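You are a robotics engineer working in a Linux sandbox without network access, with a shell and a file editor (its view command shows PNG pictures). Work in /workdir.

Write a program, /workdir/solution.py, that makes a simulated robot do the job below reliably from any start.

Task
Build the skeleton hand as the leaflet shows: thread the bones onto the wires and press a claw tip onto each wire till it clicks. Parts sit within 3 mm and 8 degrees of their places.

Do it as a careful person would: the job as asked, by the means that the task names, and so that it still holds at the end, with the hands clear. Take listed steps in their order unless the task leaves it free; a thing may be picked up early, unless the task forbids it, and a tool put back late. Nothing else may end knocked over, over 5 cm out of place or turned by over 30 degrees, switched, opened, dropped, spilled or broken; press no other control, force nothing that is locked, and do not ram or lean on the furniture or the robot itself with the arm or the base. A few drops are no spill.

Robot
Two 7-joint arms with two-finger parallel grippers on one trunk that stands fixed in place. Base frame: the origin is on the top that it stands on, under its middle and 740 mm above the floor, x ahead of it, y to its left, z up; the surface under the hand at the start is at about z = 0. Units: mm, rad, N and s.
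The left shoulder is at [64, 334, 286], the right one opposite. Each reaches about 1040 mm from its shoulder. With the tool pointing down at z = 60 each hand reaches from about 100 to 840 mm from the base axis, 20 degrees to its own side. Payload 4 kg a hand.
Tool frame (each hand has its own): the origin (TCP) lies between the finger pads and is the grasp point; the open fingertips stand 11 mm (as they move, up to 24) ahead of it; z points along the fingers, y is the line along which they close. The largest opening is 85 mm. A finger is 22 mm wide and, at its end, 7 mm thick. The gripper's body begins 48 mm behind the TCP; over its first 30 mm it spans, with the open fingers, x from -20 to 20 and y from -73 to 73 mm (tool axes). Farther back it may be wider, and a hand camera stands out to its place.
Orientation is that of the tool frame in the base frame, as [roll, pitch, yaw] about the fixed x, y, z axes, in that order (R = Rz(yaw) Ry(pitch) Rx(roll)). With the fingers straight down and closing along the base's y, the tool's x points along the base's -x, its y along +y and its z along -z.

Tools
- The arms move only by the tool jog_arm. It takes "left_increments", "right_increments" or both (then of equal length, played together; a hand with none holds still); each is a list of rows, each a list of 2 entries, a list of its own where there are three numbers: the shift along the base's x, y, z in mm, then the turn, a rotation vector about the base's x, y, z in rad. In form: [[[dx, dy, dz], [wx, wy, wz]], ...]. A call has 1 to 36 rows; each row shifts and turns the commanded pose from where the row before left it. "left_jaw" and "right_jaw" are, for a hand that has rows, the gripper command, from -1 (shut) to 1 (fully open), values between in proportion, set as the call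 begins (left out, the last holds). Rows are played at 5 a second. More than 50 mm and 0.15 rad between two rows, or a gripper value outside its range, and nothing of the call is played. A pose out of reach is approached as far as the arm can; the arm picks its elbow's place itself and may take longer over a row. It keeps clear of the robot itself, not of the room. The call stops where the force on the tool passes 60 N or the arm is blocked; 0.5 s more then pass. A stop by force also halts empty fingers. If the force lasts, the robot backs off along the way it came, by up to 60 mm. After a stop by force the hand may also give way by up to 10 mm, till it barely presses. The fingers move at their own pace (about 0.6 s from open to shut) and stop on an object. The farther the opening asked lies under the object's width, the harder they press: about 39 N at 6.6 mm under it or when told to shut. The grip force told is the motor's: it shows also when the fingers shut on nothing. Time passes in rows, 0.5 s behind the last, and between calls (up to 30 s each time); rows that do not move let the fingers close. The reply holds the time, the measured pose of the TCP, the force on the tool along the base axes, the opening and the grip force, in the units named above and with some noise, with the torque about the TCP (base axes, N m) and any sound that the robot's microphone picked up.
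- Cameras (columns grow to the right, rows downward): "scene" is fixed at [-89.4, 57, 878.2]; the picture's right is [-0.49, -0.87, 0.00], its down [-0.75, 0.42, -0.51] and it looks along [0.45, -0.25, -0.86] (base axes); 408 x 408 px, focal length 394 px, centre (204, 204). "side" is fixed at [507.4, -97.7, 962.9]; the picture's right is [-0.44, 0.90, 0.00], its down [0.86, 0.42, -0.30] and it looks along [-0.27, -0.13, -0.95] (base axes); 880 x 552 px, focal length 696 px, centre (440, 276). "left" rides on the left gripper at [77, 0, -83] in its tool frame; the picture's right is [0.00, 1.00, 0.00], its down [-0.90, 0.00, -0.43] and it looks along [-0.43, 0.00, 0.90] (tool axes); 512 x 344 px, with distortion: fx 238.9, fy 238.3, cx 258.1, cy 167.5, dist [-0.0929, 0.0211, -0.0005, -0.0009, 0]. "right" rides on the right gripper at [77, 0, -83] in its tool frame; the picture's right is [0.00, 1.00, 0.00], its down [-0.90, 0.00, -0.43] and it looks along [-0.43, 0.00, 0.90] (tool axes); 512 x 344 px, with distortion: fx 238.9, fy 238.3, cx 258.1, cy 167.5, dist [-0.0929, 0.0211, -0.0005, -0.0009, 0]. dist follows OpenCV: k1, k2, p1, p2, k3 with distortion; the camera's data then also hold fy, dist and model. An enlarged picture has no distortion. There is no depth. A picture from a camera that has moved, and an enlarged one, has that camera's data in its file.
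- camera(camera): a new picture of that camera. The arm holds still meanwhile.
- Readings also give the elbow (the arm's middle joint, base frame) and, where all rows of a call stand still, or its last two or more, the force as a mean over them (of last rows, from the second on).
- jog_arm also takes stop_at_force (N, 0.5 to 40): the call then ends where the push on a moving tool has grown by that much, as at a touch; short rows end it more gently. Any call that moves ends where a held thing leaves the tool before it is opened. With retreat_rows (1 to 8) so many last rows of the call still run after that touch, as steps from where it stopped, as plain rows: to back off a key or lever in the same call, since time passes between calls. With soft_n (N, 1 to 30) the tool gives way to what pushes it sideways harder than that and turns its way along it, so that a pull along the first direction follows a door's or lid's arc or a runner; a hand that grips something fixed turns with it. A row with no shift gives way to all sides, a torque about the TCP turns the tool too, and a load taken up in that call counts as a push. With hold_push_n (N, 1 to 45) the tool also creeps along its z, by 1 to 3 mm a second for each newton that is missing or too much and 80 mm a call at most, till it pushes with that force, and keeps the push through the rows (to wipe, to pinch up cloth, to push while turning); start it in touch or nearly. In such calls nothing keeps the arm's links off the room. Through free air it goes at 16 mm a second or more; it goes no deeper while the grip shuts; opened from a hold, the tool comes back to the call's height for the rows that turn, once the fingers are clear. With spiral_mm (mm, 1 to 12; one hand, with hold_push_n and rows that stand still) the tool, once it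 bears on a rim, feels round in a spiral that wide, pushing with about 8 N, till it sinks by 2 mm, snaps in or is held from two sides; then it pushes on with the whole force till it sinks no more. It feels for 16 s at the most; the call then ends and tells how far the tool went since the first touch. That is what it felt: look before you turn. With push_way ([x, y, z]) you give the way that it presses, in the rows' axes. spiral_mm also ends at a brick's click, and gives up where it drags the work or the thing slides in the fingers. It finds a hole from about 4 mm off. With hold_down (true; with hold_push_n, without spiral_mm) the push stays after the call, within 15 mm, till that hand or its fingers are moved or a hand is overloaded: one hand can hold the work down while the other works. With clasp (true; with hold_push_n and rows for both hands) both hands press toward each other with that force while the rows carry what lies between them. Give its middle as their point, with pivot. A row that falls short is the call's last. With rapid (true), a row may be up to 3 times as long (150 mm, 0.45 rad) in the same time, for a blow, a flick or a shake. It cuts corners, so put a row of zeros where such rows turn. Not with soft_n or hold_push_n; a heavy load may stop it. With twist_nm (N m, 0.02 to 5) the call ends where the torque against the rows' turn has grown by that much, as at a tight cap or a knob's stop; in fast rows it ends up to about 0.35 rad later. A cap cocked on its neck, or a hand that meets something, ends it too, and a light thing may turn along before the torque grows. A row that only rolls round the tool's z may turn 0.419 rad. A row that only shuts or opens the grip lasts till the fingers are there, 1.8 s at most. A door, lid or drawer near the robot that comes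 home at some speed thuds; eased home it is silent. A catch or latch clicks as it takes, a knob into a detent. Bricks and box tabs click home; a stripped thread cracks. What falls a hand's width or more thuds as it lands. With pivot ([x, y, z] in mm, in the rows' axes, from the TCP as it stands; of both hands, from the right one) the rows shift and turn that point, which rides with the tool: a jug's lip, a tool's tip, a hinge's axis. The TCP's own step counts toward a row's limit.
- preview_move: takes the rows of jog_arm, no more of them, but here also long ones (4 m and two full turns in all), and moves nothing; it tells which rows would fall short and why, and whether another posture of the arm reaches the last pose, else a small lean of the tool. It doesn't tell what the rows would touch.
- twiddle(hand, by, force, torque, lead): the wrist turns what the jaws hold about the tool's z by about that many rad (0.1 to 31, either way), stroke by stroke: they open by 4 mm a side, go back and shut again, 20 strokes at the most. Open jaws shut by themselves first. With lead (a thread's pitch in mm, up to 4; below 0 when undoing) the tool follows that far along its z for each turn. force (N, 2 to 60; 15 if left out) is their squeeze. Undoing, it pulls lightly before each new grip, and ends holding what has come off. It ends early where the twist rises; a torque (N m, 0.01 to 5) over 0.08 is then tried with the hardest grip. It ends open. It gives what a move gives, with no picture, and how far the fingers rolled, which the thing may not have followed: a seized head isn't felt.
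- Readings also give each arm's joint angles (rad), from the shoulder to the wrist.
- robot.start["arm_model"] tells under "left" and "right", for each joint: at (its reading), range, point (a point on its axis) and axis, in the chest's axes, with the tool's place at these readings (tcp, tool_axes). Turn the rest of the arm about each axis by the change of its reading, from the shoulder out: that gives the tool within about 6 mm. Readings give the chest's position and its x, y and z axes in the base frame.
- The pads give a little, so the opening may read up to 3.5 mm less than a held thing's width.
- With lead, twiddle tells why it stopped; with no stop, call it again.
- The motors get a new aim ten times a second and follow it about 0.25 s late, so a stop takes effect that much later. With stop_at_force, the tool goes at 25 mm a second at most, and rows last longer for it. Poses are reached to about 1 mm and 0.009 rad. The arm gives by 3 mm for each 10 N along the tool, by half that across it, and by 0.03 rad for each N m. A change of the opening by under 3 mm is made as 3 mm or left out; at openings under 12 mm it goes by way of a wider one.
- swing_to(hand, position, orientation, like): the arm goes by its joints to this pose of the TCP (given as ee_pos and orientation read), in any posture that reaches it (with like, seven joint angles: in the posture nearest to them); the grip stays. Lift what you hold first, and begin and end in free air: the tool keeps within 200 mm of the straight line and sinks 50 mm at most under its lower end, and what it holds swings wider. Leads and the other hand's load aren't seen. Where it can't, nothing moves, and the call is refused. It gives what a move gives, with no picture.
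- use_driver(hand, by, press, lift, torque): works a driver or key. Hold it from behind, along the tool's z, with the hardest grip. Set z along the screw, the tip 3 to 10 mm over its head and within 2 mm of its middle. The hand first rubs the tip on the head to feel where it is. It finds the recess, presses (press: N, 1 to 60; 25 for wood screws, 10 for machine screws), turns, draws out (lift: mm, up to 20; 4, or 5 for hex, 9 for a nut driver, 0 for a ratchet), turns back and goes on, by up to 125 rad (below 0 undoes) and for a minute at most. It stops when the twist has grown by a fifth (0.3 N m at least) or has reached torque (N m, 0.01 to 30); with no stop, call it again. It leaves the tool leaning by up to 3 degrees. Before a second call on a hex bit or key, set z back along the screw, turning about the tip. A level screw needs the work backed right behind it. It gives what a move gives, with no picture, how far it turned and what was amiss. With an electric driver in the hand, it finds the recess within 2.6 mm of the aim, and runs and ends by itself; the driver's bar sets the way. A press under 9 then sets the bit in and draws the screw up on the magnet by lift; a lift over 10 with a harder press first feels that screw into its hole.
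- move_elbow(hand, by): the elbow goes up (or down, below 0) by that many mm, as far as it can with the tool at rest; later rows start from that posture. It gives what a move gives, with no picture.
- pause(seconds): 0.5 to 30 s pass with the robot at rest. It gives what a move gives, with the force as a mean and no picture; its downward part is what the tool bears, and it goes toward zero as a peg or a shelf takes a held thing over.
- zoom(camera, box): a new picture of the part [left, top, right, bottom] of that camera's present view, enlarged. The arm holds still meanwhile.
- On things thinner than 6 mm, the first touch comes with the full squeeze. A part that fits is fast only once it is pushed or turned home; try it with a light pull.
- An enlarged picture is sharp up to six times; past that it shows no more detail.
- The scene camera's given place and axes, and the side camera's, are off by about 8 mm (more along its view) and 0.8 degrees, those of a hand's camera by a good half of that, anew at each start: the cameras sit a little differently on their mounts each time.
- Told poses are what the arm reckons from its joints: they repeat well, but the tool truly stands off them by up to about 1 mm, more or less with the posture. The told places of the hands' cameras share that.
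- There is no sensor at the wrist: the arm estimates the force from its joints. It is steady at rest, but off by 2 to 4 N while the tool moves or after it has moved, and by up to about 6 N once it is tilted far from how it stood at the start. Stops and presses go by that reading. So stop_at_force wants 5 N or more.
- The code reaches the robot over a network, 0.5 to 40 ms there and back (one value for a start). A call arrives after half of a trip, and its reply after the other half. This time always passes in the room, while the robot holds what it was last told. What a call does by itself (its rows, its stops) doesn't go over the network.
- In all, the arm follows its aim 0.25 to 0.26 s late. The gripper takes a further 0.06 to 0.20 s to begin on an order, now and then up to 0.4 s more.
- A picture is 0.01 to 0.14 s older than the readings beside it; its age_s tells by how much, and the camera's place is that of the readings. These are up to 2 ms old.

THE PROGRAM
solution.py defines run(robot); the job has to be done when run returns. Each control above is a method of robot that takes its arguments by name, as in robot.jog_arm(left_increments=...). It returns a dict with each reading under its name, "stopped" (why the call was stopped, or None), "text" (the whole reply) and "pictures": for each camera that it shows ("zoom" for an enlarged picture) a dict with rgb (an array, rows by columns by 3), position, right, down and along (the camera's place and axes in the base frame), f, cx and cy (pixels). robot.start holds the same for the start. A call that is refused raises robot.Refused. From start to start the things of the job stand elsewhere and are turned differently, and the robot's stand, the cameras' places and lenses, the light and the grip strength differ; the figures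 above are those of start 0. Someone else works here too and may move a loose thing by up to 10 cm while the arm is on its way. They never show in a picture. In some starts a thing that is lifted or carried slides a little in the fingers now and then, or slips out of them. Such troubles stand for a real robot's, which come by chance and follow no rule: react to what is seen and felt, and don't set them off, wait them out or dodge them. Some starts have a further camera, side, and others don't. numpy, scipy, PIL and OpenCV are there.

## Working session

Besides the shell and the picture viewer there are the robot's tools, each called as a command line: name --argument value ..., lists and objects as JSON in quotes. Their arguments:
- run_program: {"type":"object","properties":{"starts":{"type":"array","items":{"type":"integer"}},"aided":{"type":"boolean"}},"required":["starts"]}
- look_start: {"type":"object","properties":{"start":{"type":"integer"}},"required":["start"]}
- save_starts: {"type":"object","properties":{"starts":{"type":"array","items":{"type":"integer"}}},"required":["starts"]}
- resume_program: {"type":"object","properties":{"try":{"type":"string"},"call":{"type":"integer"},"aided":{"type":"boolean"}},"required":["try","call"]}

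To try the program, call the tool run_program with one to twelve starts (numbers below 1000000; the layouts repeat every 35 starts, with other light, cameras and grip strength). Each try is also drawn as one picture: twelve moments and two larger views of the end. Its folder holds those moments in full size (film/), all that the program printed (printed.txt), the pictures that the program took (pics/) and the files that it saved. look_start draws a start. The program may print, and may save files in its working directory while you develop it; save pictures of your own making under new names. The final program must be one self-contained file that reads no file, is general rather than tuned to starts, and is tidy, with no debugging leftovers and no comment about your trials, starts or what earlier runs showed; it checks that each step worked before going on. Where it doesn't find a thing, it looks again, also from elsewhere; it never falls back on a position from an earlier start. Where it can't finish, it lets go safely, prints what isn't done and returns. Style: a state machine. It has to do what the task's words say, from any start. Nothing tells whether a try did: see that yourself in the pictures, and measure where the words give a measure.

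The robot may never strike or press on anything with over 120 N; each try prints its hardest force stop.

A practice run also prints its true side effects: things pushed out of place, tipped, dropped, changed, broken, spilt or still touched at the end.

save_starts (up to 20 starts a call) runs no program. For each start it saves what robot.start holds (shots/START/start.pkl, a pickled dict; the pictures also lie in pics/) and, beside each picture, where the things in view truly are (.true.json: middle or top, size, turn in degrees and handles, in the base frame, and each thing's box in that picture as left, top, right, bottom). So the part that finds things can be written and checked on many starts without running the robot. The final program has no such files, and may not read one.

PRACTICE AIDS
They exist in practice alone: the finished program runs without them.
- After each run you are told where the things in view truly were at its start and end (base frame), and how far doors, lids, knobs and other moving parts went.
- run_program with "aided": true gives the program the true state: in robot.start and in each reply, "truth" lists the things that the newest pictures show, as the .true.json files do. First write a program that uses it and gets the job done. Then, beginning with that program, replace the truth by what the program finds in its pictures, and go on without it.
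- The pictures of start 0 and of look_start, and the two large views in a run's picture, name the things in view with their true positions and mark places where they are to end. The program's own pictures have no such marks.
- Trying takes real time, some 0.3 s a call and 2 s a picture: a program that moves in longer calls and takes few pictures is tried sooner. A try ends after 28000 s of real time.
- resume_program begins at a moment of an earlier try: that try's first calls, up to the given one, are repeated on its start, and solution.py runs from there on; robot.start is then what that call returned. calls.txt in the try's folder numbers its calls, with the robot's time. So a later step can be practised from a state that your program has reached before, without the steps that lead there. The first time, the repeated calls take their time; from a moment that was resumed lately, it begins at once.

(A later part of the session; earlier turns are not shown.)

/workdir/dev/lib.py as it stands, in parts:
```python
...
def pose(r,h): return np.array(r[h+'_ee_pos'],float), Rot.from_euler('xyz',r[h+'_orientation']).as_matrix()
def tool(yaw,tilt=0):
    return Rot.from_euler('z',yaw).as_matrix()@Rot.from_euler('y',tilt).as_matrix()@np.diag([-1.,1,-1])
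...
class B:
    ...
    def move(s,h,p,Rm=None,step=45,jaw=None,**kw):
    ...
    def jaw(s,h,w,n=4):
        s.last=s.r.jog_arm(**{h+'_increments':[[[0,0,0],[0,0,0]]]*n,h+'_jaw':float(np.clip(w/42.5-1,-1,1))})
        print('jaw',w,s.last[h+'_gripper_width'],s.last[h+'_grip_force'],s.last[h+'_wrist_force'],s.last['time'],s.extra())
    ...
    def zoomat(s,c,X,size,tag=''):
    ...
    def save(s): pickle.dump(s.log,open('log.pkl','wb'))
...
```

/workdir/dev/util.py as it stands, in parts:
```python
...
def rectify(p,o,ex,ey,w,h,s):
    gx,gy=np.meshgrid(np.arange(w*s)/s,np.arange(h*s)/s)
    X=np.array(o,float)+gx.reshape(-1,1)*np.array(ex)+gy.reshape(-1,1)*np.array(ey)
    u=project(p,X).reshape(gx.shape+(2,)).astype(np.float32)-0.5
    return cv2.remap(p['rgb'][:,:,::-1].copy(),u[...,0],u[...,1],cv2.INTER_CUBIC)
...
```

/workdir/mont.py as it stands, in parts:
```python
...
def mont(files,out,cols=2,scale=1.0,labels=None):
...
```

```bash
cd /workdir; cat dev/util.py dev/ba.py; cat solution.py; cat mont.py summ.py
```

```text
import numpy as np, cv2, pickle
from scipy.spatial.transform import Rotation as Rot
def camR(p): return np.array([p['right'],p['down'],p['along']]).T
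def project(p,X):
    x=(np.atleast_2d(X)-p['position'])@camR(p); u=x[:,:2]/x[:,2:]
    if 'dist' in p:
        k=p['dist']; r2=(u**2).sum(1,keepdims=True); u=u*(1+k[0]*r2+k[1]*r2*r2)
    return u*[p['f'],p.get('fy',p['f'])]+[p['cx'],p['cy']]
def rectify(p,o,ex,ey,w,h,s):
    gx,gy=np.meshgrid(np.arange(w*s)/s,np.arange(h*s)/s)
    X=np.array(o,float)+gx.reshape(-1,1)*np.array(ex)+gy.reshape(-1,1)*np.array(ey)
    u=project(p,X).reshape(gx.shape+(2,)).astype(np.float32)-0.5
    return cv2.remap(p['rgb'][:,:,::-1].copy(),u[...,0],u[...,1],cv2.INTER_CUBIC)
def grid(im,x0,y0,s,step,sy=1):
    im=im.copy(); h,w=im.shape[:2]; o=im.copy()
    for k in range(int(np.ceil(x0/step)),int((x0+w/s)/step)+1):
        x=int(round((k*step-x0)*s)); cv2.line(o,(x,0),(x,h),(0,255,0),1); cv2.putText(im,str(k*step),(x+2,10),0,.35,(0,255,255),1);cv2.putText(o,str(k*step),(x+2,10),0,.35,(0,255,255),1)
    for k in range(-100,100):
        y=int(round((k*step-y0)*s*sy))
        if 0<=y<h: cv2.line(o,(0,y),(w,y),(0,255,0),1); cv2.putText(im,str(k*step),(2,y-2),0,.35,(0,255,255),1);cv2.putText(o,str(k*step),(2,y-2),0,.35,(0,255,255),1)
    return cv2.addWeighted(im,.8,o,.2,0)
from util import *
from scipy.optimize import least_squares
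sift=cv2.SIFT_create(contrastThreshold=0.02)
def feats(pics):
    D=[];O=[];Rs=[];X=[]
    for p in pics:
        g=cv2.cvtColor(p['rgb'],cv2.COLOR_RGB2GRAY); g=cv2.convertScaleAbs(g,alpha=120/np.median(g))
        k,d=sift.detectAndCompute(g,None)
        if d is None: continue
        u=np.array([q.pt for q in k])+0.5-0.25
        if 'dist' in p: x=cv2.undistortPoints(u[:,None],np.array([[p['f'],0,p['cx']],[0,p['fy'],p['cy']],[0,0,1]]),np.array(p['dist']))[:,0]
        else: x=(u-[p['cx'],p['cy']])/p['f']
        x=np.c_[x,np.ones(len(x))]; X.append(x/np.linalg.norm(x,axis=1,keepdims=True)); D.append(d); O.append(np.tile(p['position'],(len(x),1))); Rs.append(np.tile(camR(p),(len(x),1,1)))
    return [np.concatenate(a) for a in (D,X,O,Rs)]
def rays(c,X,O,Rs):
    return O+Rs@c[:3],np.einsum('nij,nj->ni',Rs,X@Rot.from_rotvec(c[3:]/500).as_matrix().T)
def cross(oa,da,ob,db):
    n=np.cross(da,db); s=np.linalg.norm(n,axis=1); n=n/s[:,None]; b=ob-oa
    ta=np.einsum('ni,ni->n',np.cross(b,db),n)/s; tb=np.einsum('ni,ni->n',np.cross(b,da),n)/s
    return np.einsum('ni,ni->n',b,n),ta,tb,s,oa+da*ta[:,None]
def calib(views,verbose=True):
    F=[feats(v) for v in views]; A=[[],[],[]];B=[[],[],[]]; bf=cv2.BFMatcher(); ids=[]
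    for i in range(len(F)):
        for j in range(i):
            m=[(a.queryIdx,a.trainIdx) for a,b in bf.knnMatch(F[i][0],F[j][0],k=2) if a.distance<0.75*b.distance]
            if not m: continue
            m=np.array(m); a=[x[m[:,0]] for x in F[i][1:]]; b=[x[m[:,1]] for x in F[j][1:]]
            miss,ta,tb,s,P=cross(*rays(np.zeros(6),*a),*rays(np.zeros(6),*b))
            ok=(np.abs(miss)<15)&(ta>80)&(tb>80)&(ta<900)&(s>.08)&(P[:,2]>-25)&(P[:,2]<280)
            for k in range(3): A[k].append(a[k][ok]); B[k].append(b[k][ok])
            ids+= [(i,j)]*ok.sum()
    A=[np.concatenate(a) for a in A];B=[np.concatenate(a) for a in B]; ids=np.array(ids)
    _,inv,cnt=np.unique(ids,axis=0,return_inverse=True,return_counts=True); wt=np.minimum(1,40/cnt[inv])**.5
    def res(c):
        miss,ta,tb,s,P=cross(*rays(c,*A),*rays(c,*B)); return miss*600/(ta+tb)
    c=np.zeros(6)
    for sc in (3,1,.5):
        for _ in range(3):
            w=wt/np.sqrt(1+(res(c)/sc)**2)
            r=least_squares(lambda c:np.r_[res(c)*w,c/4],c); c=r.x
    e=res(c); P=cross(*rays(c,*A),*rays(c,*B))[4]
    if verbose: print(len(e),(np.abs(e)<1).sum(),'med %.2f'%np.median(np.abs(e)),c.round(2),np.sqrt(np.diag(np.linalg.inv(r.jac.T@r.jac))).round(2))
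    return c,P[np.abs(e)<1]
def fix(p,c):
    q=dict(p); R=camR(p); q['position']=p['position']+R@c[:3]; R=R@Rot.from_rotvec(c[3:]/500).as_matrix(); q['right'],q['down'],q['along']=R.T; return q
import sys; sys.path.insert(0,'/workdir/dev')
from lib import *
def truth(b,near,cam='side'):
    r=b.r.camera(camera=cam); o=None
    for t in r['truth']:
        if np.linalg.norm(np.array(t['centre'][:2])-near[:2])<40: print('   T',t['name'],t['centre'],t['yaw'],t['tilt'],t['foot_top_z']); o=np.array(t['centre'])
    return o
rad=np.radians
def settle(b,h,p,R):
    for i in range(3):
        b.cmd[h]=pose(b.last,h); b.move(h,p,R)
def run(robot):
    st=pickle.load(open('/workdir/shots/0/start.pkl','rb')); print(list(robot.start))
    robot.start.setdefault('arm_model',st['arm_model']); robot.start['pictures']=st['pictures']
    b=B(robot); h='right'; W=np.array([297,-195.,173.5])
    az=rad(-40); S=np.array([340,-560,0.]); a=np.array([np.cos(az),np.sin(az),0])
    b.move(h,S+[0,0,280],tool(az+np.pi)); b.move(h,S+[0,0,50]); b.move(h,S+[0,0,27],stop_at_force=8); b.jaw(h,34); b.move(h,S+[0,0,200]); C=truth(b,S,h)
    A=C+14*(-a*np.cos(rad(16))+[0,0,np.sin(rad(16))]); A[2]=10.8
    R=tool(az,rad(55)); P=A-24.3*R[:,2]
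    swing(b,h,P+[0,0,150],R); b.move(h,P-50*R[:,2]); b.zoomat(h,A,70); b.move(h,P,stop_at_force=8); b.zoomat(h,A,70); b.jaw(h,0); b.zoomat(h,A,70)
    b.move(h,P+[0,0,120]); b.zoomat(h,A+[0,0,120],70)
    R=tool(az+np.pi,rad(-45)); A=S+[0,0,7.8+1.5]; P=A-24.3*R[:,2]
    swing(b,h,P+[0,0,120],R);  b.zoomat(h,A+[0,0,120],70); b.move(h,P+[0,0,15]); b.move(h,P,stop_at_force=8); b.zoomat(h,A,70); truth(b,S,h); b.jaw(h,34); b.zoomat(h,A,70); 
    b.move(h,P-50*R[:,2]); b.move(h,P+[0,0,150]); C=truth(b,S,h); X=list(C[:2])
    swing(b,h,X+[150],tool(np.pi/2)); b.move(h,X+[70]); b.move(h,X+[28.3],stop_at_force=8); b.jaw(h,0)
    b.move(h,X+[280]); b.move(h,[297,-195,240]); b.zoomat(h,[297,-195,215],60)
    b.move(h,[297,-195,206]); settle(b,h,[297,-195.3,204],None)
    b.move(h,[297,-195.3,185],step=2,stop_at_force=8); truth(b,W)
    b.save()
import sys,cv2,numpy as np
def mont(files,out,cols=2,scale=1.0,labels=None):
    ims=[]
    for i,f in enumerate(files):
        im=cv2.imread(f) if isinstance(f,str) else f
        if scale!=1: im=cv2.resize(im,None,fx=scale,fy=scale,interpolation=cv2.INTER_AREA if scale<1 else cv2.INTER_CUBIC)
        im=im.copy()
        cv2.putText(im,(labels[i] if labels else (f.split('/')[-1] if isinstance(f,str) else str(i))),(3,14),0,0.45,(0,255,255),1)
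        ims.append(im)
    h=max(i.shape[0] for i in ims);w=max(i.shape[1] for i in ims)
    rows=(len(ims)+cols-1)//cols
    M=np.zeros((rows*h,cols*w,3),np.uint8)
    for k,im in enumerate(ims): M[k//cols*h:k//cols*h+im.shape[0],k%cols*w:k%cols*w+im.shape[1]]=im
    cv2.imwrite(out,M)
if __name__=='__main__':
    mont(sys.argv[4:],sys.argv[1],int(sys.argv[2]),float(sys.argv[3]))
import pickle,json,glob,numpy as np
for s in range(35):
    d=pickle.load(open(f'shots/{s}/start.pkl','rb'))
    th={}
    for f in glob.glob(f'shots/{s}/pics/*.true.json'):
        for t in json.load(open(f))['things']:
            th[(t['name'],tuple(t['centre']))]=t
    print('==',s,list(d['pictures']),d['left_ee_pos'],d['right_ee_pos'],d['chest position'])
    from collections import Counter
    print('  ',dict(Counter(k[0] for k in th)))
    for k,t in th.items():
        if k[0] not in('long finger bone','short finger bone','claw tip'): print('   ',k,t['size'],t['yaw'],t['tilt'],t['foot_top_z'],[x for x in t if x not in('name','centre','size','yaw','tilt','foot_top_z','box')])
    for n in ('long finger bone','short finger bone','claw tip'):
        print('    ',n[:5],[(int(t['centre'][0]),int(t['centre'][1]),int(t['centre'][2]),t['tilt']) for k,t in th.items() if k[0]==n], set(tuple(t['size']) for k,t in th.items() if k[0]==n))
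```

View /workdir/start0/pics/000_scene.png

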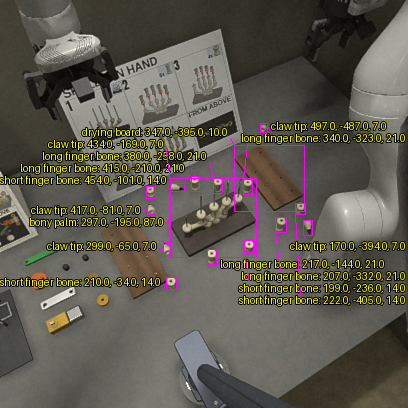

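View /workdir/start0/pics/000_side.png

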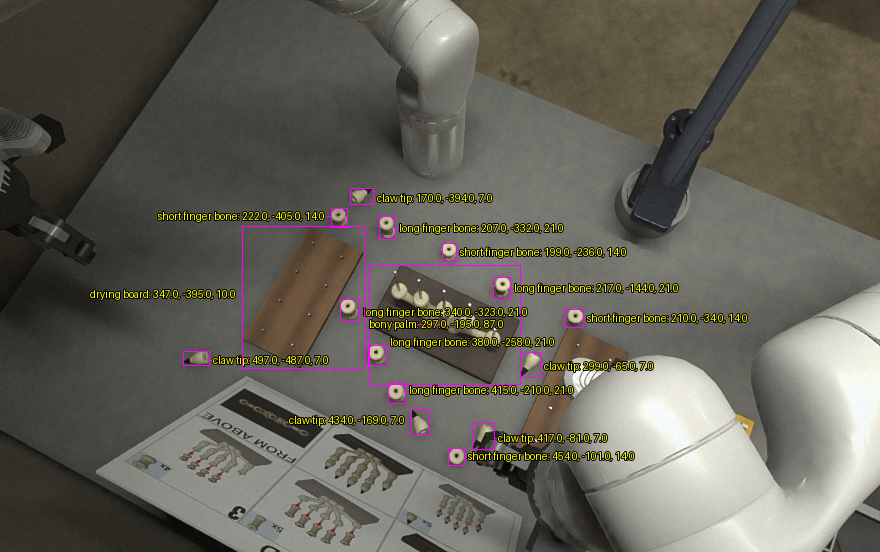

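```bash
cd /workdir; cat > t.py <<'E'
import sys; sys.path.insert(0,'dev')
from util import *
from mont import mont
ims=[];lab=[]
for s in range(0,35):
    d=pickle.load(open(f'shots/{s}/start.pkl','rb'))
    P=d['pictures']; p=P['side'] if 'side' in P else P['scene']
    im=rectify(p,[800,900,0],[0,-1,0],[-1,0,0],1900,950,0.25)
    im=cv2.convertScaleAbs(im,alpha=1.3)
    for y in range(-1000,1000,200):
        x=int((900-y)*.25); cv2.line(im,(x,0),(x,6),(0,255,0),1); cv2.putText(im,str(y//100),(x-6,26),0,.3,(0,255,0))
    ims.append(im); lab.append(f'{s} '+('side' if 'side' in P else 'scene'))
mont(ims[:18],'v/a.png',3,1,lab[:18]); mont(ims[18:],'v/b.png',3,1,lab[18:])
E
python3 t.py
```

```text
(no output)
```

View /workdir/v/a.png

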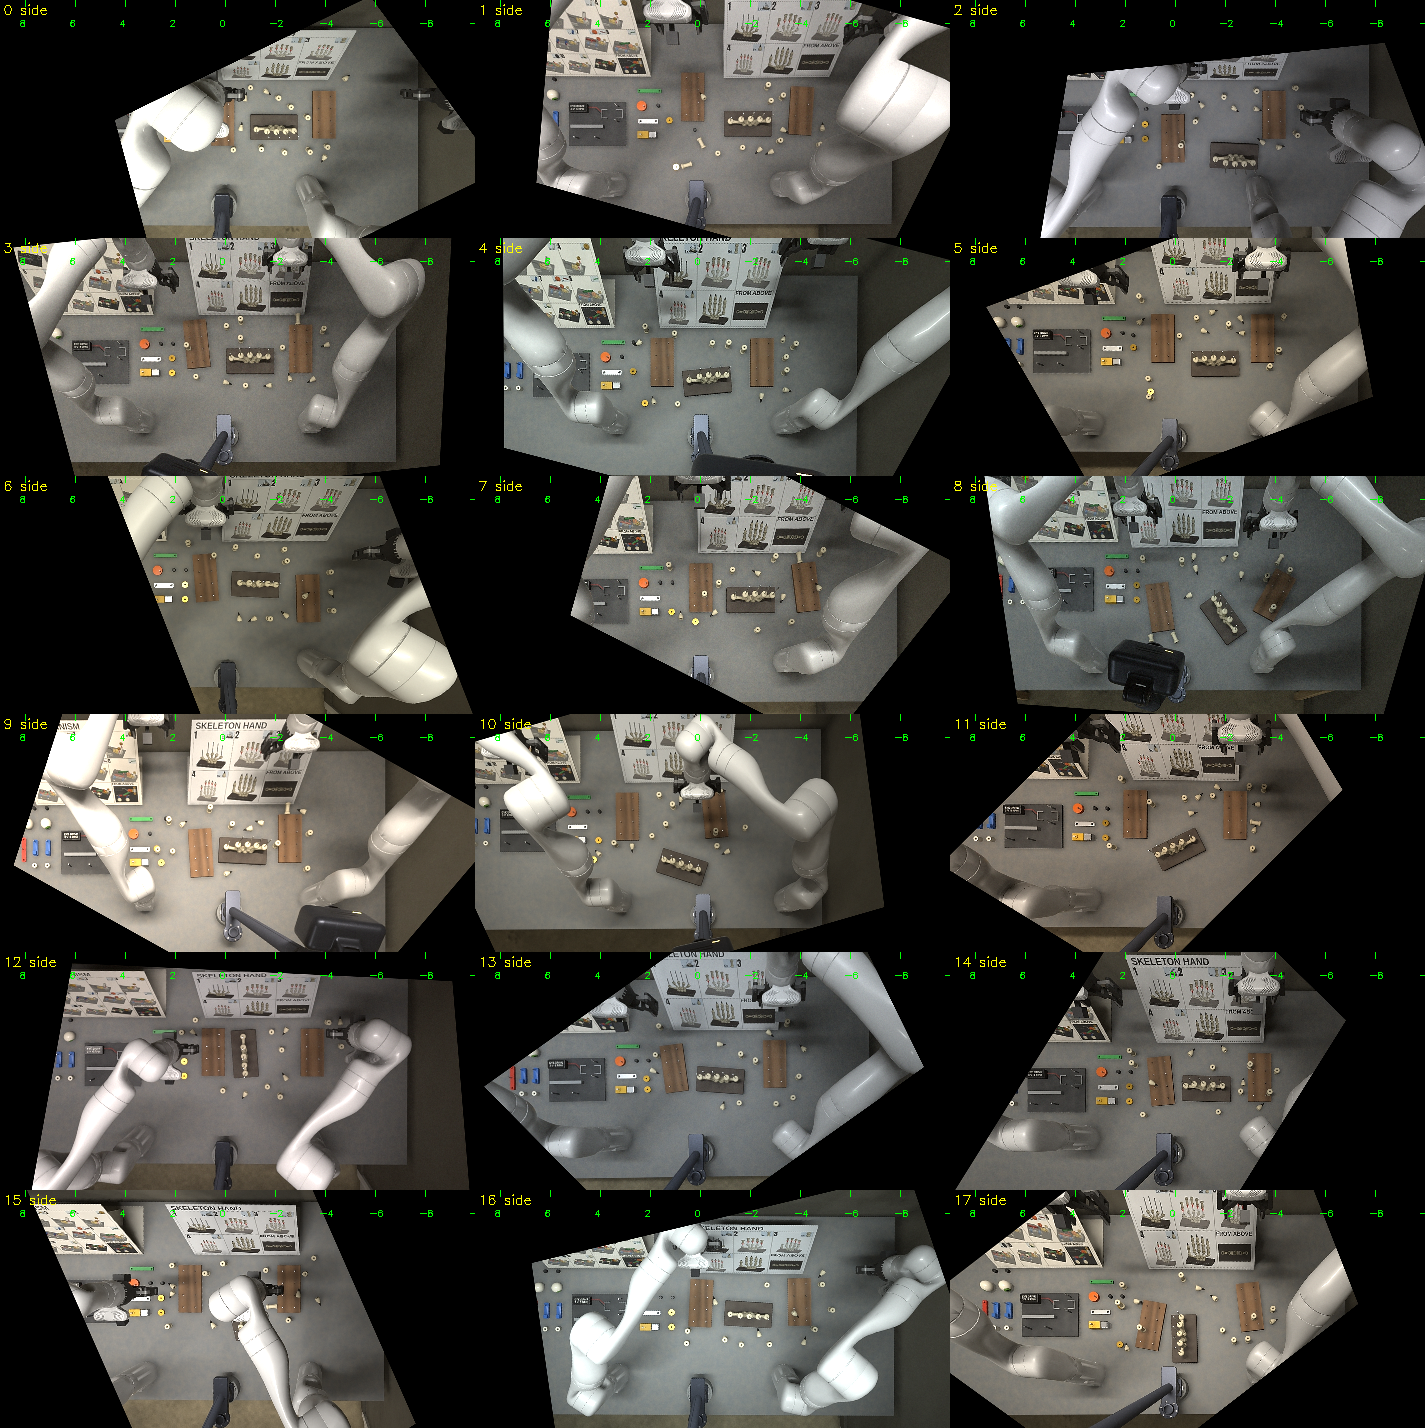

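View /workdir/v/b.png

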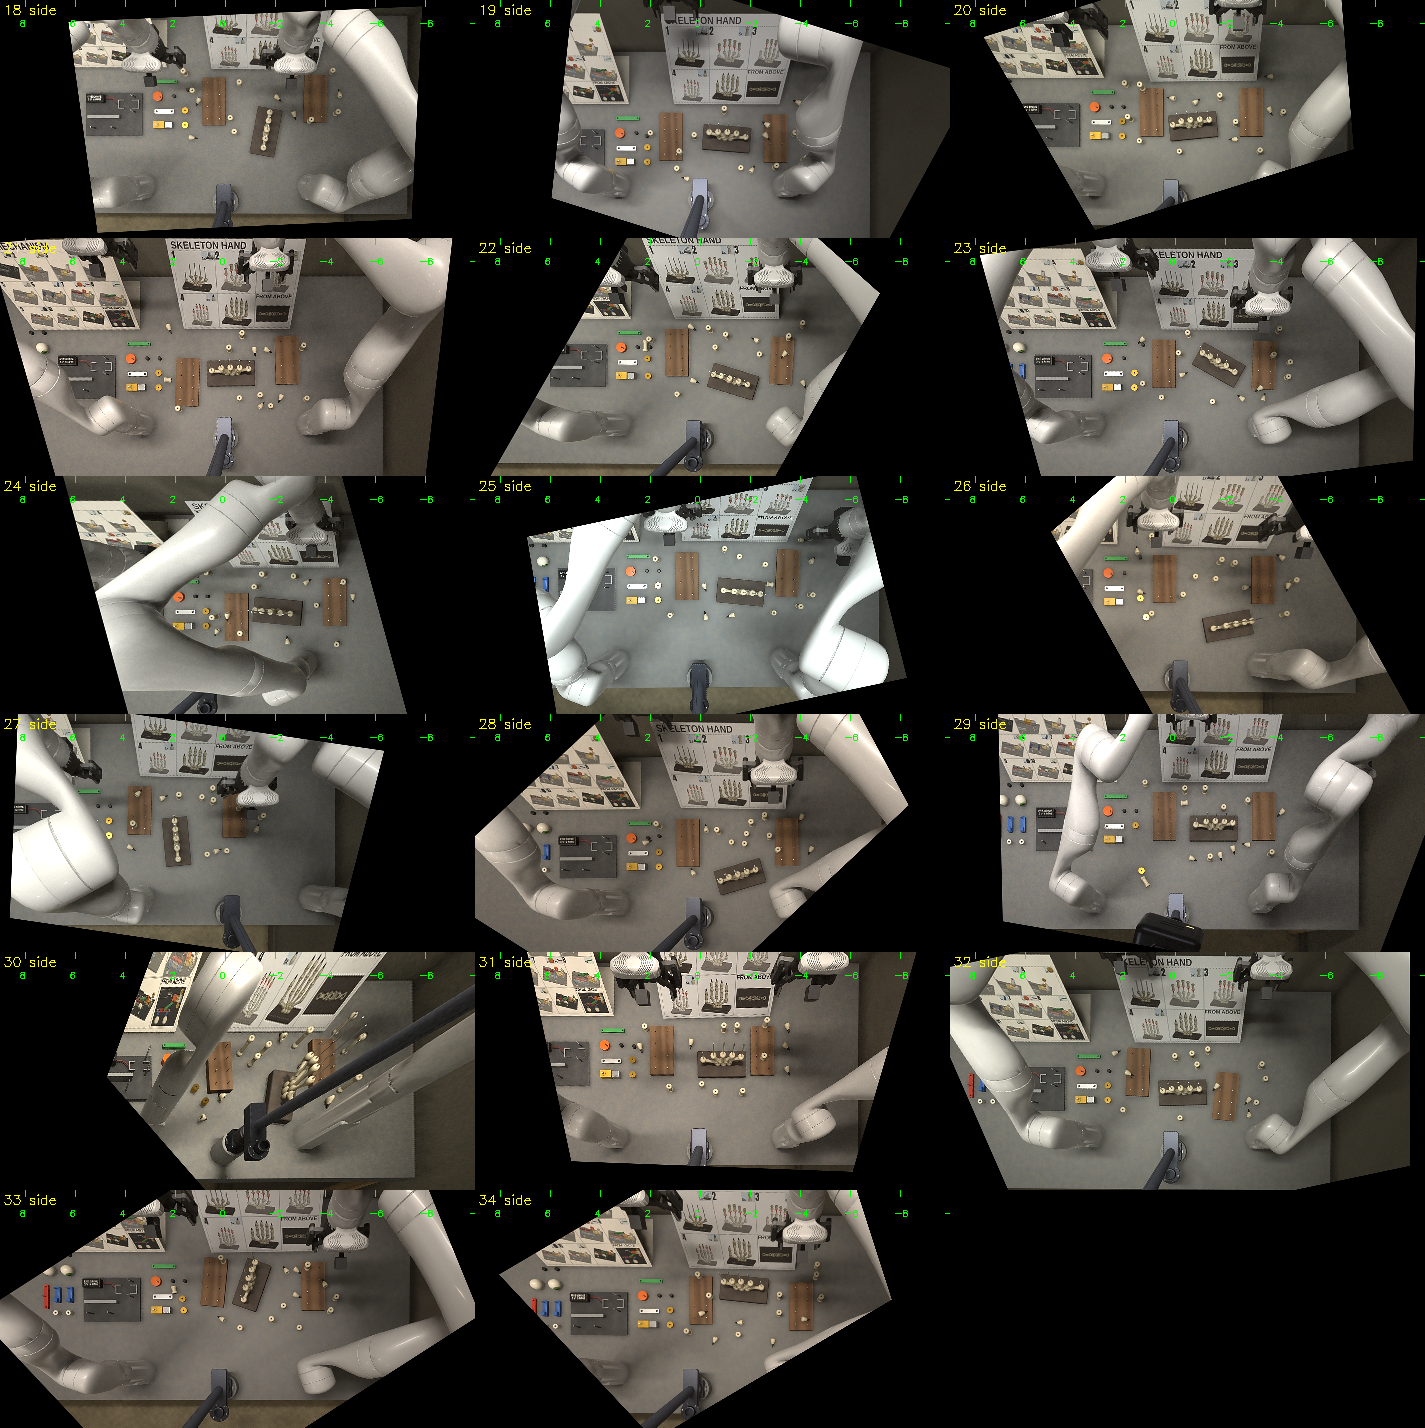

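```bash
cd /workdir; python3 summ.py | head -60; cat shots/3/pics/*side.true.json | head -50
```

```text
== 0 ['scene', 'right', 'left', 'side'] [459.6, -12.4, 360.4] [453.2, -600.5, 255.6] [0.0, 0.0, 285.6]
   {'bony palm': 1, 'long finger bone': 5, 'short finger bone': 4, 'claw tip': 5, 'drying board': 1}
    ('bony palm', (297.0, -195.0, 87.0)) [190.0, 100.0, 173.0] -90.0 0 [0.0, 173.0] []
    ('drying board', (347.0, -395.0, 10.0)) [92.0, 190.0, 20.0] -90.0 0 [0.0, 20.0] []
     long  [(217, -144, 21, 0), (207, -332, 21, 0), (415, -210, 21, 0), (340, -323, 21, 0), (380, -258, 21, 0)] {(21.0, 21.0, 42.0)}
     short [(210, -34, 14, 0), (199, -236, 14, 0), (454, -101, 14, 0), (222, -405, 14, 0)] {(21.0, 21.0, 27.0)}
     claw  [(417, -81, 7, 106), (434, -169, 7, 106), (299, -65, 7, 107), (497, -487, 7, 106), (170, -394, 7, 106)] {(19.0, 19.0, 36.0)}
== 1 ['scene', 'right', 'left', 'side'] [459.5, 19.0, 360.1] [432.7, -453.5, 355.8] [-0.2, 0.0, 285.8]
   {'bony palm': 1, 'long finger bone': 5, 'short finger bone': 4, 'claw tip': 5, 'leaflet': 1}
    ('bony palm', (297.0, -195.0, 87.0)) [190.0, 100.0, 173.0] -90.0 0 [0.0, 173.0] []
    ('leaflet', (579.0, -308.0, 133.0)) [420.0, 193.0, 265.0] -89.0 0 [0.0, 265.0] []
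     long  [(133, 47, 10, 90), (228, -318, 21, 0), (220, -11, 10, 90), (441, -270, 21, 0), (401, -328, 21, 0)] {(21.0, 21.0, 42.0)}
     short [(202, -173, 14, 0), (215, -478, 14, 0), (179, -76, 14, 0), (385, -284, 14, 0)] {(21.0, 21.0, 27.0)}
     claw  [(183, -280, 7, 106), (289, -493, 7, 106), (406, -14, 19, 106), (190, -237, 7, 106), (269, -342, 12, 79)] {(19.0, 19.0, 36.0)}
== 2 ['scene', 'right', 'left', 'side'] [536.8, -81.0, 297.7] [415.2, -468.9, 312.2] [0.1, -0.1, 285.7]
   {'bony palm': 1, 'long finger bone': 5, 'short finger bone': 4, 'claw tip': 5, 'leaflet': 1}
    ('bony palm', (186.0, -237.0, 87.0)) [190.0, 100.0, 173.0] -93.0 0 [0.0, 173.0] []
    ('leaflet', (581.0, -200.0, 133.0)) [420.0, 193.0, 265.0] -90.0 0 [0.0, 265.0] []
     long  [(327, -87, 21, 0), (444, -323, 21, 0), (239, -34, 33, 0), (274, -480, 21, 0), (421, -197, 21, 0)] {(21.0, 21.0, 42.0)}
     short [(150, 56, 14, 0), (380, -499, 14, 0), (427, -71, 14, 0), (455, -478, 14, 0)] {(21.0, 21.0, 27.0)}
     claw  [(390, -104, 7, 106), (368, -242, 7, 106), (367, -332, 7, 106), (219, -423, 7, 106), (243, -343, 7, 106)] {(19.0, 19.0, 36.0)}
== 3 ['scene', 'right', 'left', 'side'] [424.5, 176.7, 320.4] [500.4, -212.4, 292.5] [-0.1, -0.2, 285.7]
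   {'bony palm': 1, 'long finger bone': 5, 'short finger bone': 4, 'claw tip': 5, 'leaflet': 1}
    ('bony palm', (297.0, -95.0, 87.0)) [190.0, 100.0, 173.0] -90.0 0 [0.0, 173.0] []
    ('leaflet', (581.0, -100.0, 133.0)) [420.0, 193.0, 265.0] -90.0 0 [0.0, 265.0] []
     long  [(381, -58, 21, 0), (416, -382, 21, 0), (349, 149, 33, 0), (454, -58, 21, 0), (463, -284, 13, 86)] {(21.0, 21.0, 42.0)}
     short [(234, 118, 14, 0), (348, -222, 14, 0), (433, -2, 14, 0), (199, -77, 14, 0)] {(21.0, 21.0, 27.0)}
     claw  [(202, -163, 7, 106), (361, -392, 7, 106), (212, -6, 7, 106), (222, -337, 7, 106), (236, -250, 7, 106)] {(19.0, 19.0, 36.0)}
== 4 ['scene', 'right', 'left', 'side'] [436.9, 142.1, 278.4] [472.7, -268.7, 294.8] [-0.0, 0.1, 285.7]
   {'bony palm': 1, 'long finger bone': 5, 'short finger bone': 4, 'claw tip': 5, 'leaflet': 1}
    ('bony palm', (220.0, -27.0, 87.0)) [190.0, 100.0, 173.0] -84.0 0 [0.0, 173.0] []
    ('leaflet', (531.0, -50.0, 133.0)) [420.0, 193.0, 265.0] -90.0 0 [0.0, 265.0] []
     long  [(423, 213, 21, 0), (362, -109, 21, 0), (342, -168, 21, 0), (358, -367, 21, 0), (257, -332, 21, 0)] {(21.0, 21.0, 42.0)}
     short [(129, 88, 14, 0), (367, -47, 14, 0), (404, 101, 14, 0), (313, -335, 14, 0)] {(21.0, 21.0, 27.0)}
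     claw  [(148, 186, 7, 106), (394, -331, 7, 106), (370, 248, 7, 106), (187, -348, 7, 106), (157, -243, 7, 107)] {(19.0, 19.0, 36.0)}
== 5 ['scene', 'right', 'left', 'side'] [439.2, 136.0, 285.8] [456.7, -295.0, 325.5] [0.0, -0.0, 285.7]
   {'bony palm': 1, 'long finger bone': 5, 'short finger bone': 4, 'claw tip': 5, 'pin cap': 1}
    ('bony palm', (296.0, -158.0, 87.0)) [190.0, 100.0, 173.0] 91.0 0 [0.0, 173.0] []
    ('pin cap', (410.0, 168.0, 7.0)) [14.0, 14.0, 13.0] -98.0 0 [0.0, 13.0] []
     long  [(548, 134, 21, 0), (281, -370, 21, 0), (161, 95, 21, 0), (442, -211, 21, 0), (343, -405, 21, 0)] {(21.0, 21.0, 42.0)}
     short [(235, 103, 14, 0), (472, -85, 14, 0), (402, -19, 14, 0), (479, -427, 14, 0)] {(21.0, 21.0, 27.0)}
     claw  [(504, -152, 7, 106), (425, -119, 7, 106), (466, 136, 7, 106), (419, -258, 7, 106), (470, -262, 7, 106)] {(19.0, 19.0, 36.0)}
== 6 ['scene', 'right', 'left', 'side'] [538.6, 76.7, 297.2] [426.6, -413.6, 260.1] [-0.1, -0.1, 285.8]
   {'bony palm': 1, 'long finger bone': 5, 'short finger bone': 4, 'claw tip': 5, 'drying board': 1}
    ('bony palm', (361.0, -114.0, 87.0)) [190.0, 100.0, 173.0] 88.0 0 [0.0, 173.0] []
    ('drying board', (307.0, -325.0, 10.0)) [92.0, 190.0, 20.0] -88.0 0 [0.0, 20.0] []
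     long  [(505, -33, 21, 0), (227, -168, 21, 0), (522, 151, 21, 0), (259, -412, 21, 0), (451, -232, 21, 0)] {(21.0, 21.0, 42.0)}
     short [(473, -120, 14, 0), (499, -227, 14, 0), (474, 51, 26, 0), (410, -409, 14, 0)] {(21.0, 21.0, 27.0)}
     claw  [(244, -232, 7, 106), (322, -316, 19, 107), (233, -51, 7, 106), (325, -420, 7, 106), (221, -104, 7, 106)] {(19.0, 19.0, 36.0)}
== 7 ['scene', 'right', 'left', 'side'] [459.9, 0.1, 359.7] [473.2, -450.9, 293.7] [-0.1, 0.1, 285.9]
   {'bony palm': 1, 'long finger bone': 5, 'short finger bone': 4, 'claw tip': 5, 'drying board': 1}
    ('bony palm', (297.0, -195.0, 87.0)) [190.0, 100.0, 173.0] -90.0 0 [0.0, 173.0] []
    ('drying board', (348.0, -413.0, 10.0)) [92.0, 190.0, 20.0] -83.0 0 [0.0, 20.0] []
     long  [(426, 122, 21, 0), (457, -286, 21, 0), (357, -69, 21, 0), (462, -386, 10, 90), (479, -467, 21, 0)] {(21.0, 21.0, 42.0)}
     short [(316, -14, 26, 0), (210, -352, 14, 0), (412, -123, 14, 0), (179, -220, 14, 0)] {(21.0, 21.0, 27.0)}
     claw  [(245, -49, 7, 107), (303, -320, 7, 106), (242, 80, 7, 106), (407, -218, 7, 106), (348, -454, 19, 107)] {(19.0, 19.0, 36.0)}
== 8 ['scene', 'right', 'left', 'side'] [447.9, 104.3, 276.5] [364.4, -280.4, 344.2] [-0.2, -0.1, 285.7]
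   {'bony palm': 1, 'long finger bone': 5, 'short finger bone': 4, 'claw tip': 5, 'pin cap': 1}
    ('bony palm', (227.0, -178.0, 87.0)) [190.0, 100.0, 173.0] 35.0 0 [0.0, 173.0] []
    ('pin cap', (419.0, 162.0, 7.0)) [14.0, 14.0, 13.0] -90.0 0 [0.0, 13.0] []
{"time_s": 0.0, "things": [{"name": "bony palm", "centre": [297.0, -95.0, 87.0], "size": [190.0, 100.0, 173.0], "yaw": -90.0, "tilt": 0, "foot_top_z": [0.0, 173.0], "box": [389, 231, 500, 296]}, {"name": "long finger bone", "centre": [381.0, -58.0, 21.0], "size": [21.0, 21.0, 42.0], "yaw": 137.0, "tilt": 0, "foot_top_z": [0.0, 42.0], "box": [424, 206, 436, 224]}, {"name": "long finger bone", "centre": [416.0, -382.0, 21.0], "size": [21.0, 21.0, 42.0], "yaw": -21.0, "tilt": 0, "foot_top_z": [0.0, 42.0], "box": [601, 206, 617, 224]}, {"name": "long finger bone", "centre": [349.0, 149.0, 33.0], "size": [21.0, 21.0, 42.0], "yaw": 153.0, "tilt": 0, "foot_top_z": [12.0, 54.0], "box": [305, 209, 320, 228]}, {"name": "long finger bone", "centre": [454.0, -58.0, 21.0], "size": [21.0, 21.0, 42.0], "yaw": 111.0, "tilt": 0, "foot_top_z": [0.0, 42.0], "box": [428, 169, 440, 188]}, {"name": "long finger bone", "centre": [463.0, -284.0, 13.0], "size": [21.0, 21.0, 42.0], "yaw": -88.0, "tilt": 86, "foot_top_z": [-2.0, 28.0], "box": [550, 175, 563, 199]}, {"name": "short finger bone", "centre": [234.0, 118.0, 14.0], "size": [21.0, 21.0, 27.0], "yaw": -7.0, "tilt": 0, "foot_top_z": [0.0, 27.0], "box": [316, 277, 329, 292]}, {"name": "short finger bone", "centre": [348.0, -222.0, 14.0], "size": [21.0, 21.0, 27.0], "yaw": -17.0, "tilt": 0, "foot_top_z": [0.0, 27.0], "box": [512, 235, 525, 250]}, {"name": "short finger bone", "centre": [433.0, -2.0, 14.0], "size": [21.0, 21.0, 27.0], "yaw": -10.0, "tilt": 0, "foot_top_z": [0.0, 27.0],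 "box": [397, 180, 409, 195]}, {"name": "short finger bone", "centre": [199.0, -77.0, 14.0], "size": [21.0, 21.0, 27.0], "yaw": 170.0, "tilt": 0, "foot_top_z": [0.0, 27.0], "box": [423, 308, 435, 322]}, {"name": "claw tip", "centre": [202.0, -163.0, 7.0], "size": [19.0, 19.0, 36.0], "yaw": 48.0, "tilt": 106, "foot_top_z": [-10.0, 23.0], "box": [468, 314, 489, 325]}, {"name": "claw tip", "centre": [361.0, -392.0, 7.0], "size": [19.0, 19.0, 36.0], "yaw": 146.0, "tilt": 106, "foot_top_z": [-10.0, 23.0], "box": [602, 240, 623, 251]}, {"name": "claw tip", "centre": [212.0, -6.0, 7.0], "size": [19.0, 19.0, 36.0], "yaw": -61.0, "tilt": 106, "foot_top_z": [-10.0, 23.0], "box": [379, 296, 399, 309]}, {"name": "claw tip", "centre": [222.0, -337.0, 7.0], "size": [19.0, 19.0, 36.0], "yaw": 164.0, "tilt": 106, "foot_top_z": [-10.0, 23.0], "box": [568, 309, 588, 323]}, {"name": "claw tip", "centre": [236.0, -250.0, 7.0], "size": [19.0, 19.0, 36.0], "yaw": -31.0, "tilt": 106, "foot_top_z": [-10.0, 23.0], "box": [524, 296, 536, 317]}, {"name": "leaflet", "centre": [581.0, -100.0, 133.0], "size": [420.0, 193.0, 265.0], "yaw": -90.0, "tilt": 0, "foot_top_z": [0.0, 265.0], "box": [340, 3, 602, 179]}]}Traceback (most recent call last):
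  File "/workdir/summ.py", line 14, in <module>
    print('    ',n[:5],[(int(t['centre'][0]),int(t['centre'][1]),int(t['centre'][2]),t['tilt']) for k,t in th.items() if k[0]==n], set(tuple(t['size']) for k,t in th.items() if k[0]==n))
    ~~~~~^^^^^^^^^^^^^^^^^^^^^^^^^^^^^^^^^^^^^^^^^^^^^^^^^^^^^^^^^^^^^^^^^^^^^^^^^^^^^^^^^^^^^^^^^^^^^^^^^^^^^^^^^^^^^^^^^^^^^^^^^^^^^^^^^^^^^^^^^^^^^^^^^^^^^^^^^^^^^^^^^^^^^^^^^^^^^^^^^
BrokenPipeError: [Errno 32] Broken pipe
```

```bash
cd /workdir; cat > solution.py <<'E'
import sys; sys.path.insert(0,'/workdir/dev')
from lib import *
def truth(b,near,cam='side'):
    r=b.r.camera(camera=cam); o=None
    for t in r['truth']:
        if np.linalg.norm(np.array(t['centre'][:2])-near[:2])<40: print('   T',t['name'],t['centre'],t['yaw'],t['tilt'],t['foot_top_z']); o=np.array(t['centre'])
    return o
rad=np.radians
def settle(b,h,p,R):
    for i in range(3):
        b.cmd[h]=pose(b.last,h); b.move(h,p,R)
def run(robot):
    st=pickle.load(open('/workdir/shots/0/start.pkl','rb'))
    robot.start.setdefault('arm_model',st['arm_model']); robot.start['pictures']=st['pictures']
    b=B(robot); h='right'; W=np.array([297,-195.,173.5])
    az=rad(0); S=np.array([300,-540,0.]); a=np.array([np.cos(az),np.sin(az),0])
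    b.move(h,S+[0,0,280],tool(az+np.pi)); b.move(h,S+[0,0,50]); b.move(h,S+[0,0,27],stop_at_force=8); b.jaw(h,34); b.move(h,S+[0,0,200]); C=truth(b,S,h)
    A=C+14*(-a*np.cos(rad(16))+[0,0,np.sin(rad(16))]); A[2]=10.8
    R=tool(az,rad(55)); P=A-24.3*R[:,2]
    b.move(h,S+[0,0,200],tool(np.pi/2));b.move(h,S+[0,0,200],tool(0));
    b.move(h,P+[0,0,150],R); b.move(h,P-50*R[:,2]); b.zoomat(h,A,70); b.move(h,P,stop_at_force=8); b.zoomat(h,A,70); b.jaw(h,0); b.zoomat(h,A,70)
    b.move(h,P+[0,0,120]); b.zoomat(h,A+[0,0,120],70)
    b.move(h,S+[0,0,200],tool(0));b.move(h,S+[0,0,200],tool(np.pi/2));b.move(h,S+[0,0,200],tool(np.pi)); b.zoomat(h,S+[0,0,176],70)
    R=tool(az+np.pi,rad(-45)); A=S+[0,0,7.8+1.5]; P=A-24.3*R[:,2]
    b.move(h,P+[0,0,120],R);  b.zoomat(h,A+[0,0,120],70); b.move(h,P+[0,0,15]); b.move(h,P,stop_at_force=8); b.zoomat(h,A,70); truth(b,S,h); b.jaw(h,34); b.zoomat(h,A,70); 
    b.move(h,P-50*R[:,2]); b.zoomat(h,A,70); b.move(h,P+[0,0,150]); b.move(h,S+[0,0,150],tool(np.pi)); C=truth(b,S,h); X=list(C[:2]); b.zoomat(h,C,70)
    b.move(h,X+[70]); b.move(h,X+[28.3],stop_at_force=8); b.jaw(h,0)
    b.move(h,X+[280]); b.move(h,[297,-195,280],tool(np.pi/2)); b.move(h,[297,-195,240]); b.zoomat(h,[297,-195,215],60)
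    b.move(h,[297,-195,206]); settle(b,h,[297,-195.3,204],None)
    b.save()
E
cat runs/008_start0/calls.txt | tail -22 | cut -c1-200; tail -5 runs/009_start0/printed.txt | cut -c1-300
```

```text
63 106.4 s jog_arm
64 108.9 s jog_arm
65 108.9 s zoom
66 109.6 s jog_arm
67 110.4 s jog_arm
68 110.4 s camera
69 111.2 s jog_arm
70 111.2 s camera
71 111.9 s jog_arm
72 112.0 s camera
73 112.7 s jog_arm
74 112.8 s camera
75 113.5 s jog_arm
76 113.5 s camera
77 114.4 s jog_arm
78 114.4 s camera
79 115.2 s jog_arm
80 115.2 s camera
81 116.1 s jog_arm
82 116.2 s camera
83 116.9 s jog_arm
84 117.0 s camera
  File "solution.py", line 24, in run
    b.move(h,P-50*R[:,2]); b.move(h,P+[0,0,150]); C=truth(b,S,h); X=list(C[:2])
                                                                         ~^^^^
TypeError: 'NoneType' object is not subscriptable
```

resume_program --try "008_start0" --call 31 --aided true

```text
start 0: the program ran to its end; ended at 112 s after 46 calls; force stops 0; side effects: none; picture: runs/010_start0/film.png
truly, at the start (base frame, mm): bony palm middle [297.0, -195.0, 87.0], turned -90.0 degrees; long finger bone middle [217.0, -144.0, 21.0], turned -39.0 degrees; long finger bone middle [207.0, -332.0, 21.0], turned 56.0 degrees; long finger bone middle [415.0, -210.0, 21.0], turned 117.0 degrees; long finger bone middle [340.0, -323.0, 21.0], turned 40.0 degrees; long finger bone middle [380.0, -258.0, 21.0], turned 156.0 degrees; short finger bone middle [210.0, -34.0, 14.0], turned -168.0 degrees; short finger bone middle [199.0, -236.0, 14.0], turned -9.0 degrees; short finger bone middle [454.0, -101.0, 14.0], turned -85.0 degrees; short finger bone middle [222.0, -405.0, 14.0], turned 158.0 degrees; claw tip middle [417.0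, -81.0, 7.0], turned 30.0 degrees; claw tip middle [434.0, -169.0, 7.0], turned -82.0 degrees; claw tip middle [299.0, -65.0, 7.0], turned -112.0 degrees; claw tip middle [497.0, -487.0, 7.0], turned -11.0 degrees; claw tip middle [170.0, -394.0, 7.0], turned -159.0 degrees; drying board middle [347.0, -395.0, 10.0], turned -90.0 degrees
truly, at the end (base frame, mm): bony palm middle [297.0, -195.0, 87.0], turned -90.0 degrees; long finger bone middle [217.0, -144.0, 21.0], turned -39.0 degrees; long finger bone middle [207.0, -332.0, 21.0], turned 56.0 degrees; long finger bone middle [415.0, -210.0, 21.0], turned 117.0 degrees; long finger bone middle [296.0, -196.0, 115.0], turned 13.0 degrees; long finger bone middle [380.0, -258.0, 21.0], turned 156.0 degrees; short finger bone middle [210.0, -34.0, 14.0], turned -168.0 degrees; short finger bone middle [199.0, -236.0, 14.0], turned -9.0 degrees; short finger bone middle [297.0, -196.0, 150.0], turned -33.0 degrees; short finger bone middle [222.0, -405.0, 14.0], turned 158.0 degrees; claw tip middle [434.0, -169.0, 7.0], turned -82.0 degrees; claw tip middle [299.0, -65.0, 7.0], turned -112.0 degrees; claw tip middle [497.0, -487.0, 7.0], turned -11.0 degrees; claw tip middle [170.0, -394.0, 7.0], turned -159.0 degrees; drying board middle [347.0, -395.0, 10.0], turned -90.0 degrees; drying board middle [317.0, 10.0, 10.0], turned -90.0 degrees
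0.    41.5] -> [317.3, -541.9, 42.4] dR 0.004 None F [0.3, -2.4, 0.8] w 18.5 39.3 q [-0.368, 0.97, 0.087, 1.588, 0.244, 1.319, 0.288] t 89.2 1.2 []
right [ 317.2 -540.    26.5] -> [316.7, -541.9, 27.0] dR 0.004 None F [-0.2, -1.3, -2.7] w 18.5 38.7 q [-0.368, 1.0, 0.087, 1.587, 0.244, 1.292, 0.281] t 90.3 1.2 []
   T claw tip [296.0, -542.0, 23.0] -13.0 7 [4.0, 43.0]
jaw 34 33.9 0.1 [-0.3, -1.3, -2.5] 92.1 []
right [ 352.5 -540.    61.8] -> [352.8, -541.5, 63.1] dR 0.006 None F [-0.6, -3.2, -0.9] w 33.9 0.0 q [-0.349, 0.976, 0.08, 1.459, 0.227, 1.443, 0.3] t 93.1 0.7 []
right [ 317.2 -540.   176.5] -> [317.9, -541.6, 177.7] dR 0.003 None F [0.5, -2.6, -0.2] w 33.9 0.1 q [-0.365, 0.731, 0.093, 1.541, 0.255, 1.597, 0.365] t 95.0 1.3 []
right [ 300. -540.  150.] -> [300.6, -541.7, 151.0] dR 0.001 None F [0.5, 0.0, 0.7] w 33.9 0.1 q [-0.719, 0.26, 0.009, 2.142, -0.003, 0.74, 0.73] t 96.9 1.3 []
   T claw tip [298.0, -541.0, 18.0] -15.0 0 [0.0, 36.0]
right [ 298. -541.   70.] -> [298.0, -541.4, 70.6] dR 0.003 None F [0.8, -2.0, 1.6] w 33.9 0.1 q [-0.726, 0.454, 0.007, 2.244, -0.01, 0.447, 0.742] t 98.0 1.0 []
right [ 298.  -541.    28.3] -> [297.6, -541.7, 28.7] dR 0.004 None F [1.7, -1.9, 2.8] w 33.9 0.1 q [-0.731, 0.574, 0.003, 2.276, -0.01, 0.295, 0.745] t 100.4 1.8 []
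jaw 0 0.0 30.1 [0.6, -0.7, 1.7] 102.1 []
right [ 298. -541.  280.] -> [298.5, -541.5, 280.5] dR 0.001 None F [2.1, -0.8, 0.3] w 0.0 29.6 q [-0.716, 0.061, 0.017, 1.887, -0.002, 1.192, 0.731] t 103.9 1.6 []
right [ 297 -195  280] -> [296.6, -196.8, 280.6] dR 0.006 None F [0.5, -0.9, 2.7] w 0.0 29.7 q [-1.223, -0.405, -1.25, 1.976, -0.398, 1.318, -1.463] t 107.6 3.5 []
right [ 297 -195  240] -> [296.3, -197.5, 241.1] dR 0.006 None F [1.0, -0.1, 2.3] w 0.0 30.1 q [-1.319, -0.412, -1.368, 2.07, -0.438, 1.194, -1.436] t 108.3 0.7 []
right [ 297 -195  206] -> [296.8, -196.2, 206.7] dR 0.007 None F [2.0, -0.9, 2.8] w 0.0 30.0 q [-1.428, -0.433, -1.491, 2.145, -0.496, 1.084, -1.386] t 109.9 1.3 []
right [ 297.  -195.3  204. ] -> [297.2, -195.2, 203.7] dR 0.003 None F [1.4, -2.6, 1.1] w 0.0 30.0 q [-1.438, -0.438, -1.504, 2.149, -0.504, 1.079, -1.382] t 110.6 0.9 []
right [ 297.  -195.3  204. ] -> [297.4, -195.2, 203.9] dR 0.002 None F [1.4, -2.7, 1.2] w 0.0 29.4 q [-1.438, -0.438, -1.504, 2.149, -0.504, 1.079, -1.382] t 111.3 0.6 []
right [ 297.  -195.3  204. ] -> [297.4, -195.2, 203.9] dR 0.002 None F [1.4, -2.6, 1.3] w 0.0 29.4 q [-1.438, -0.438, -1.504, 2.149, -0.504, 1.079, -1.382] t 112.1 0.6 []
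```

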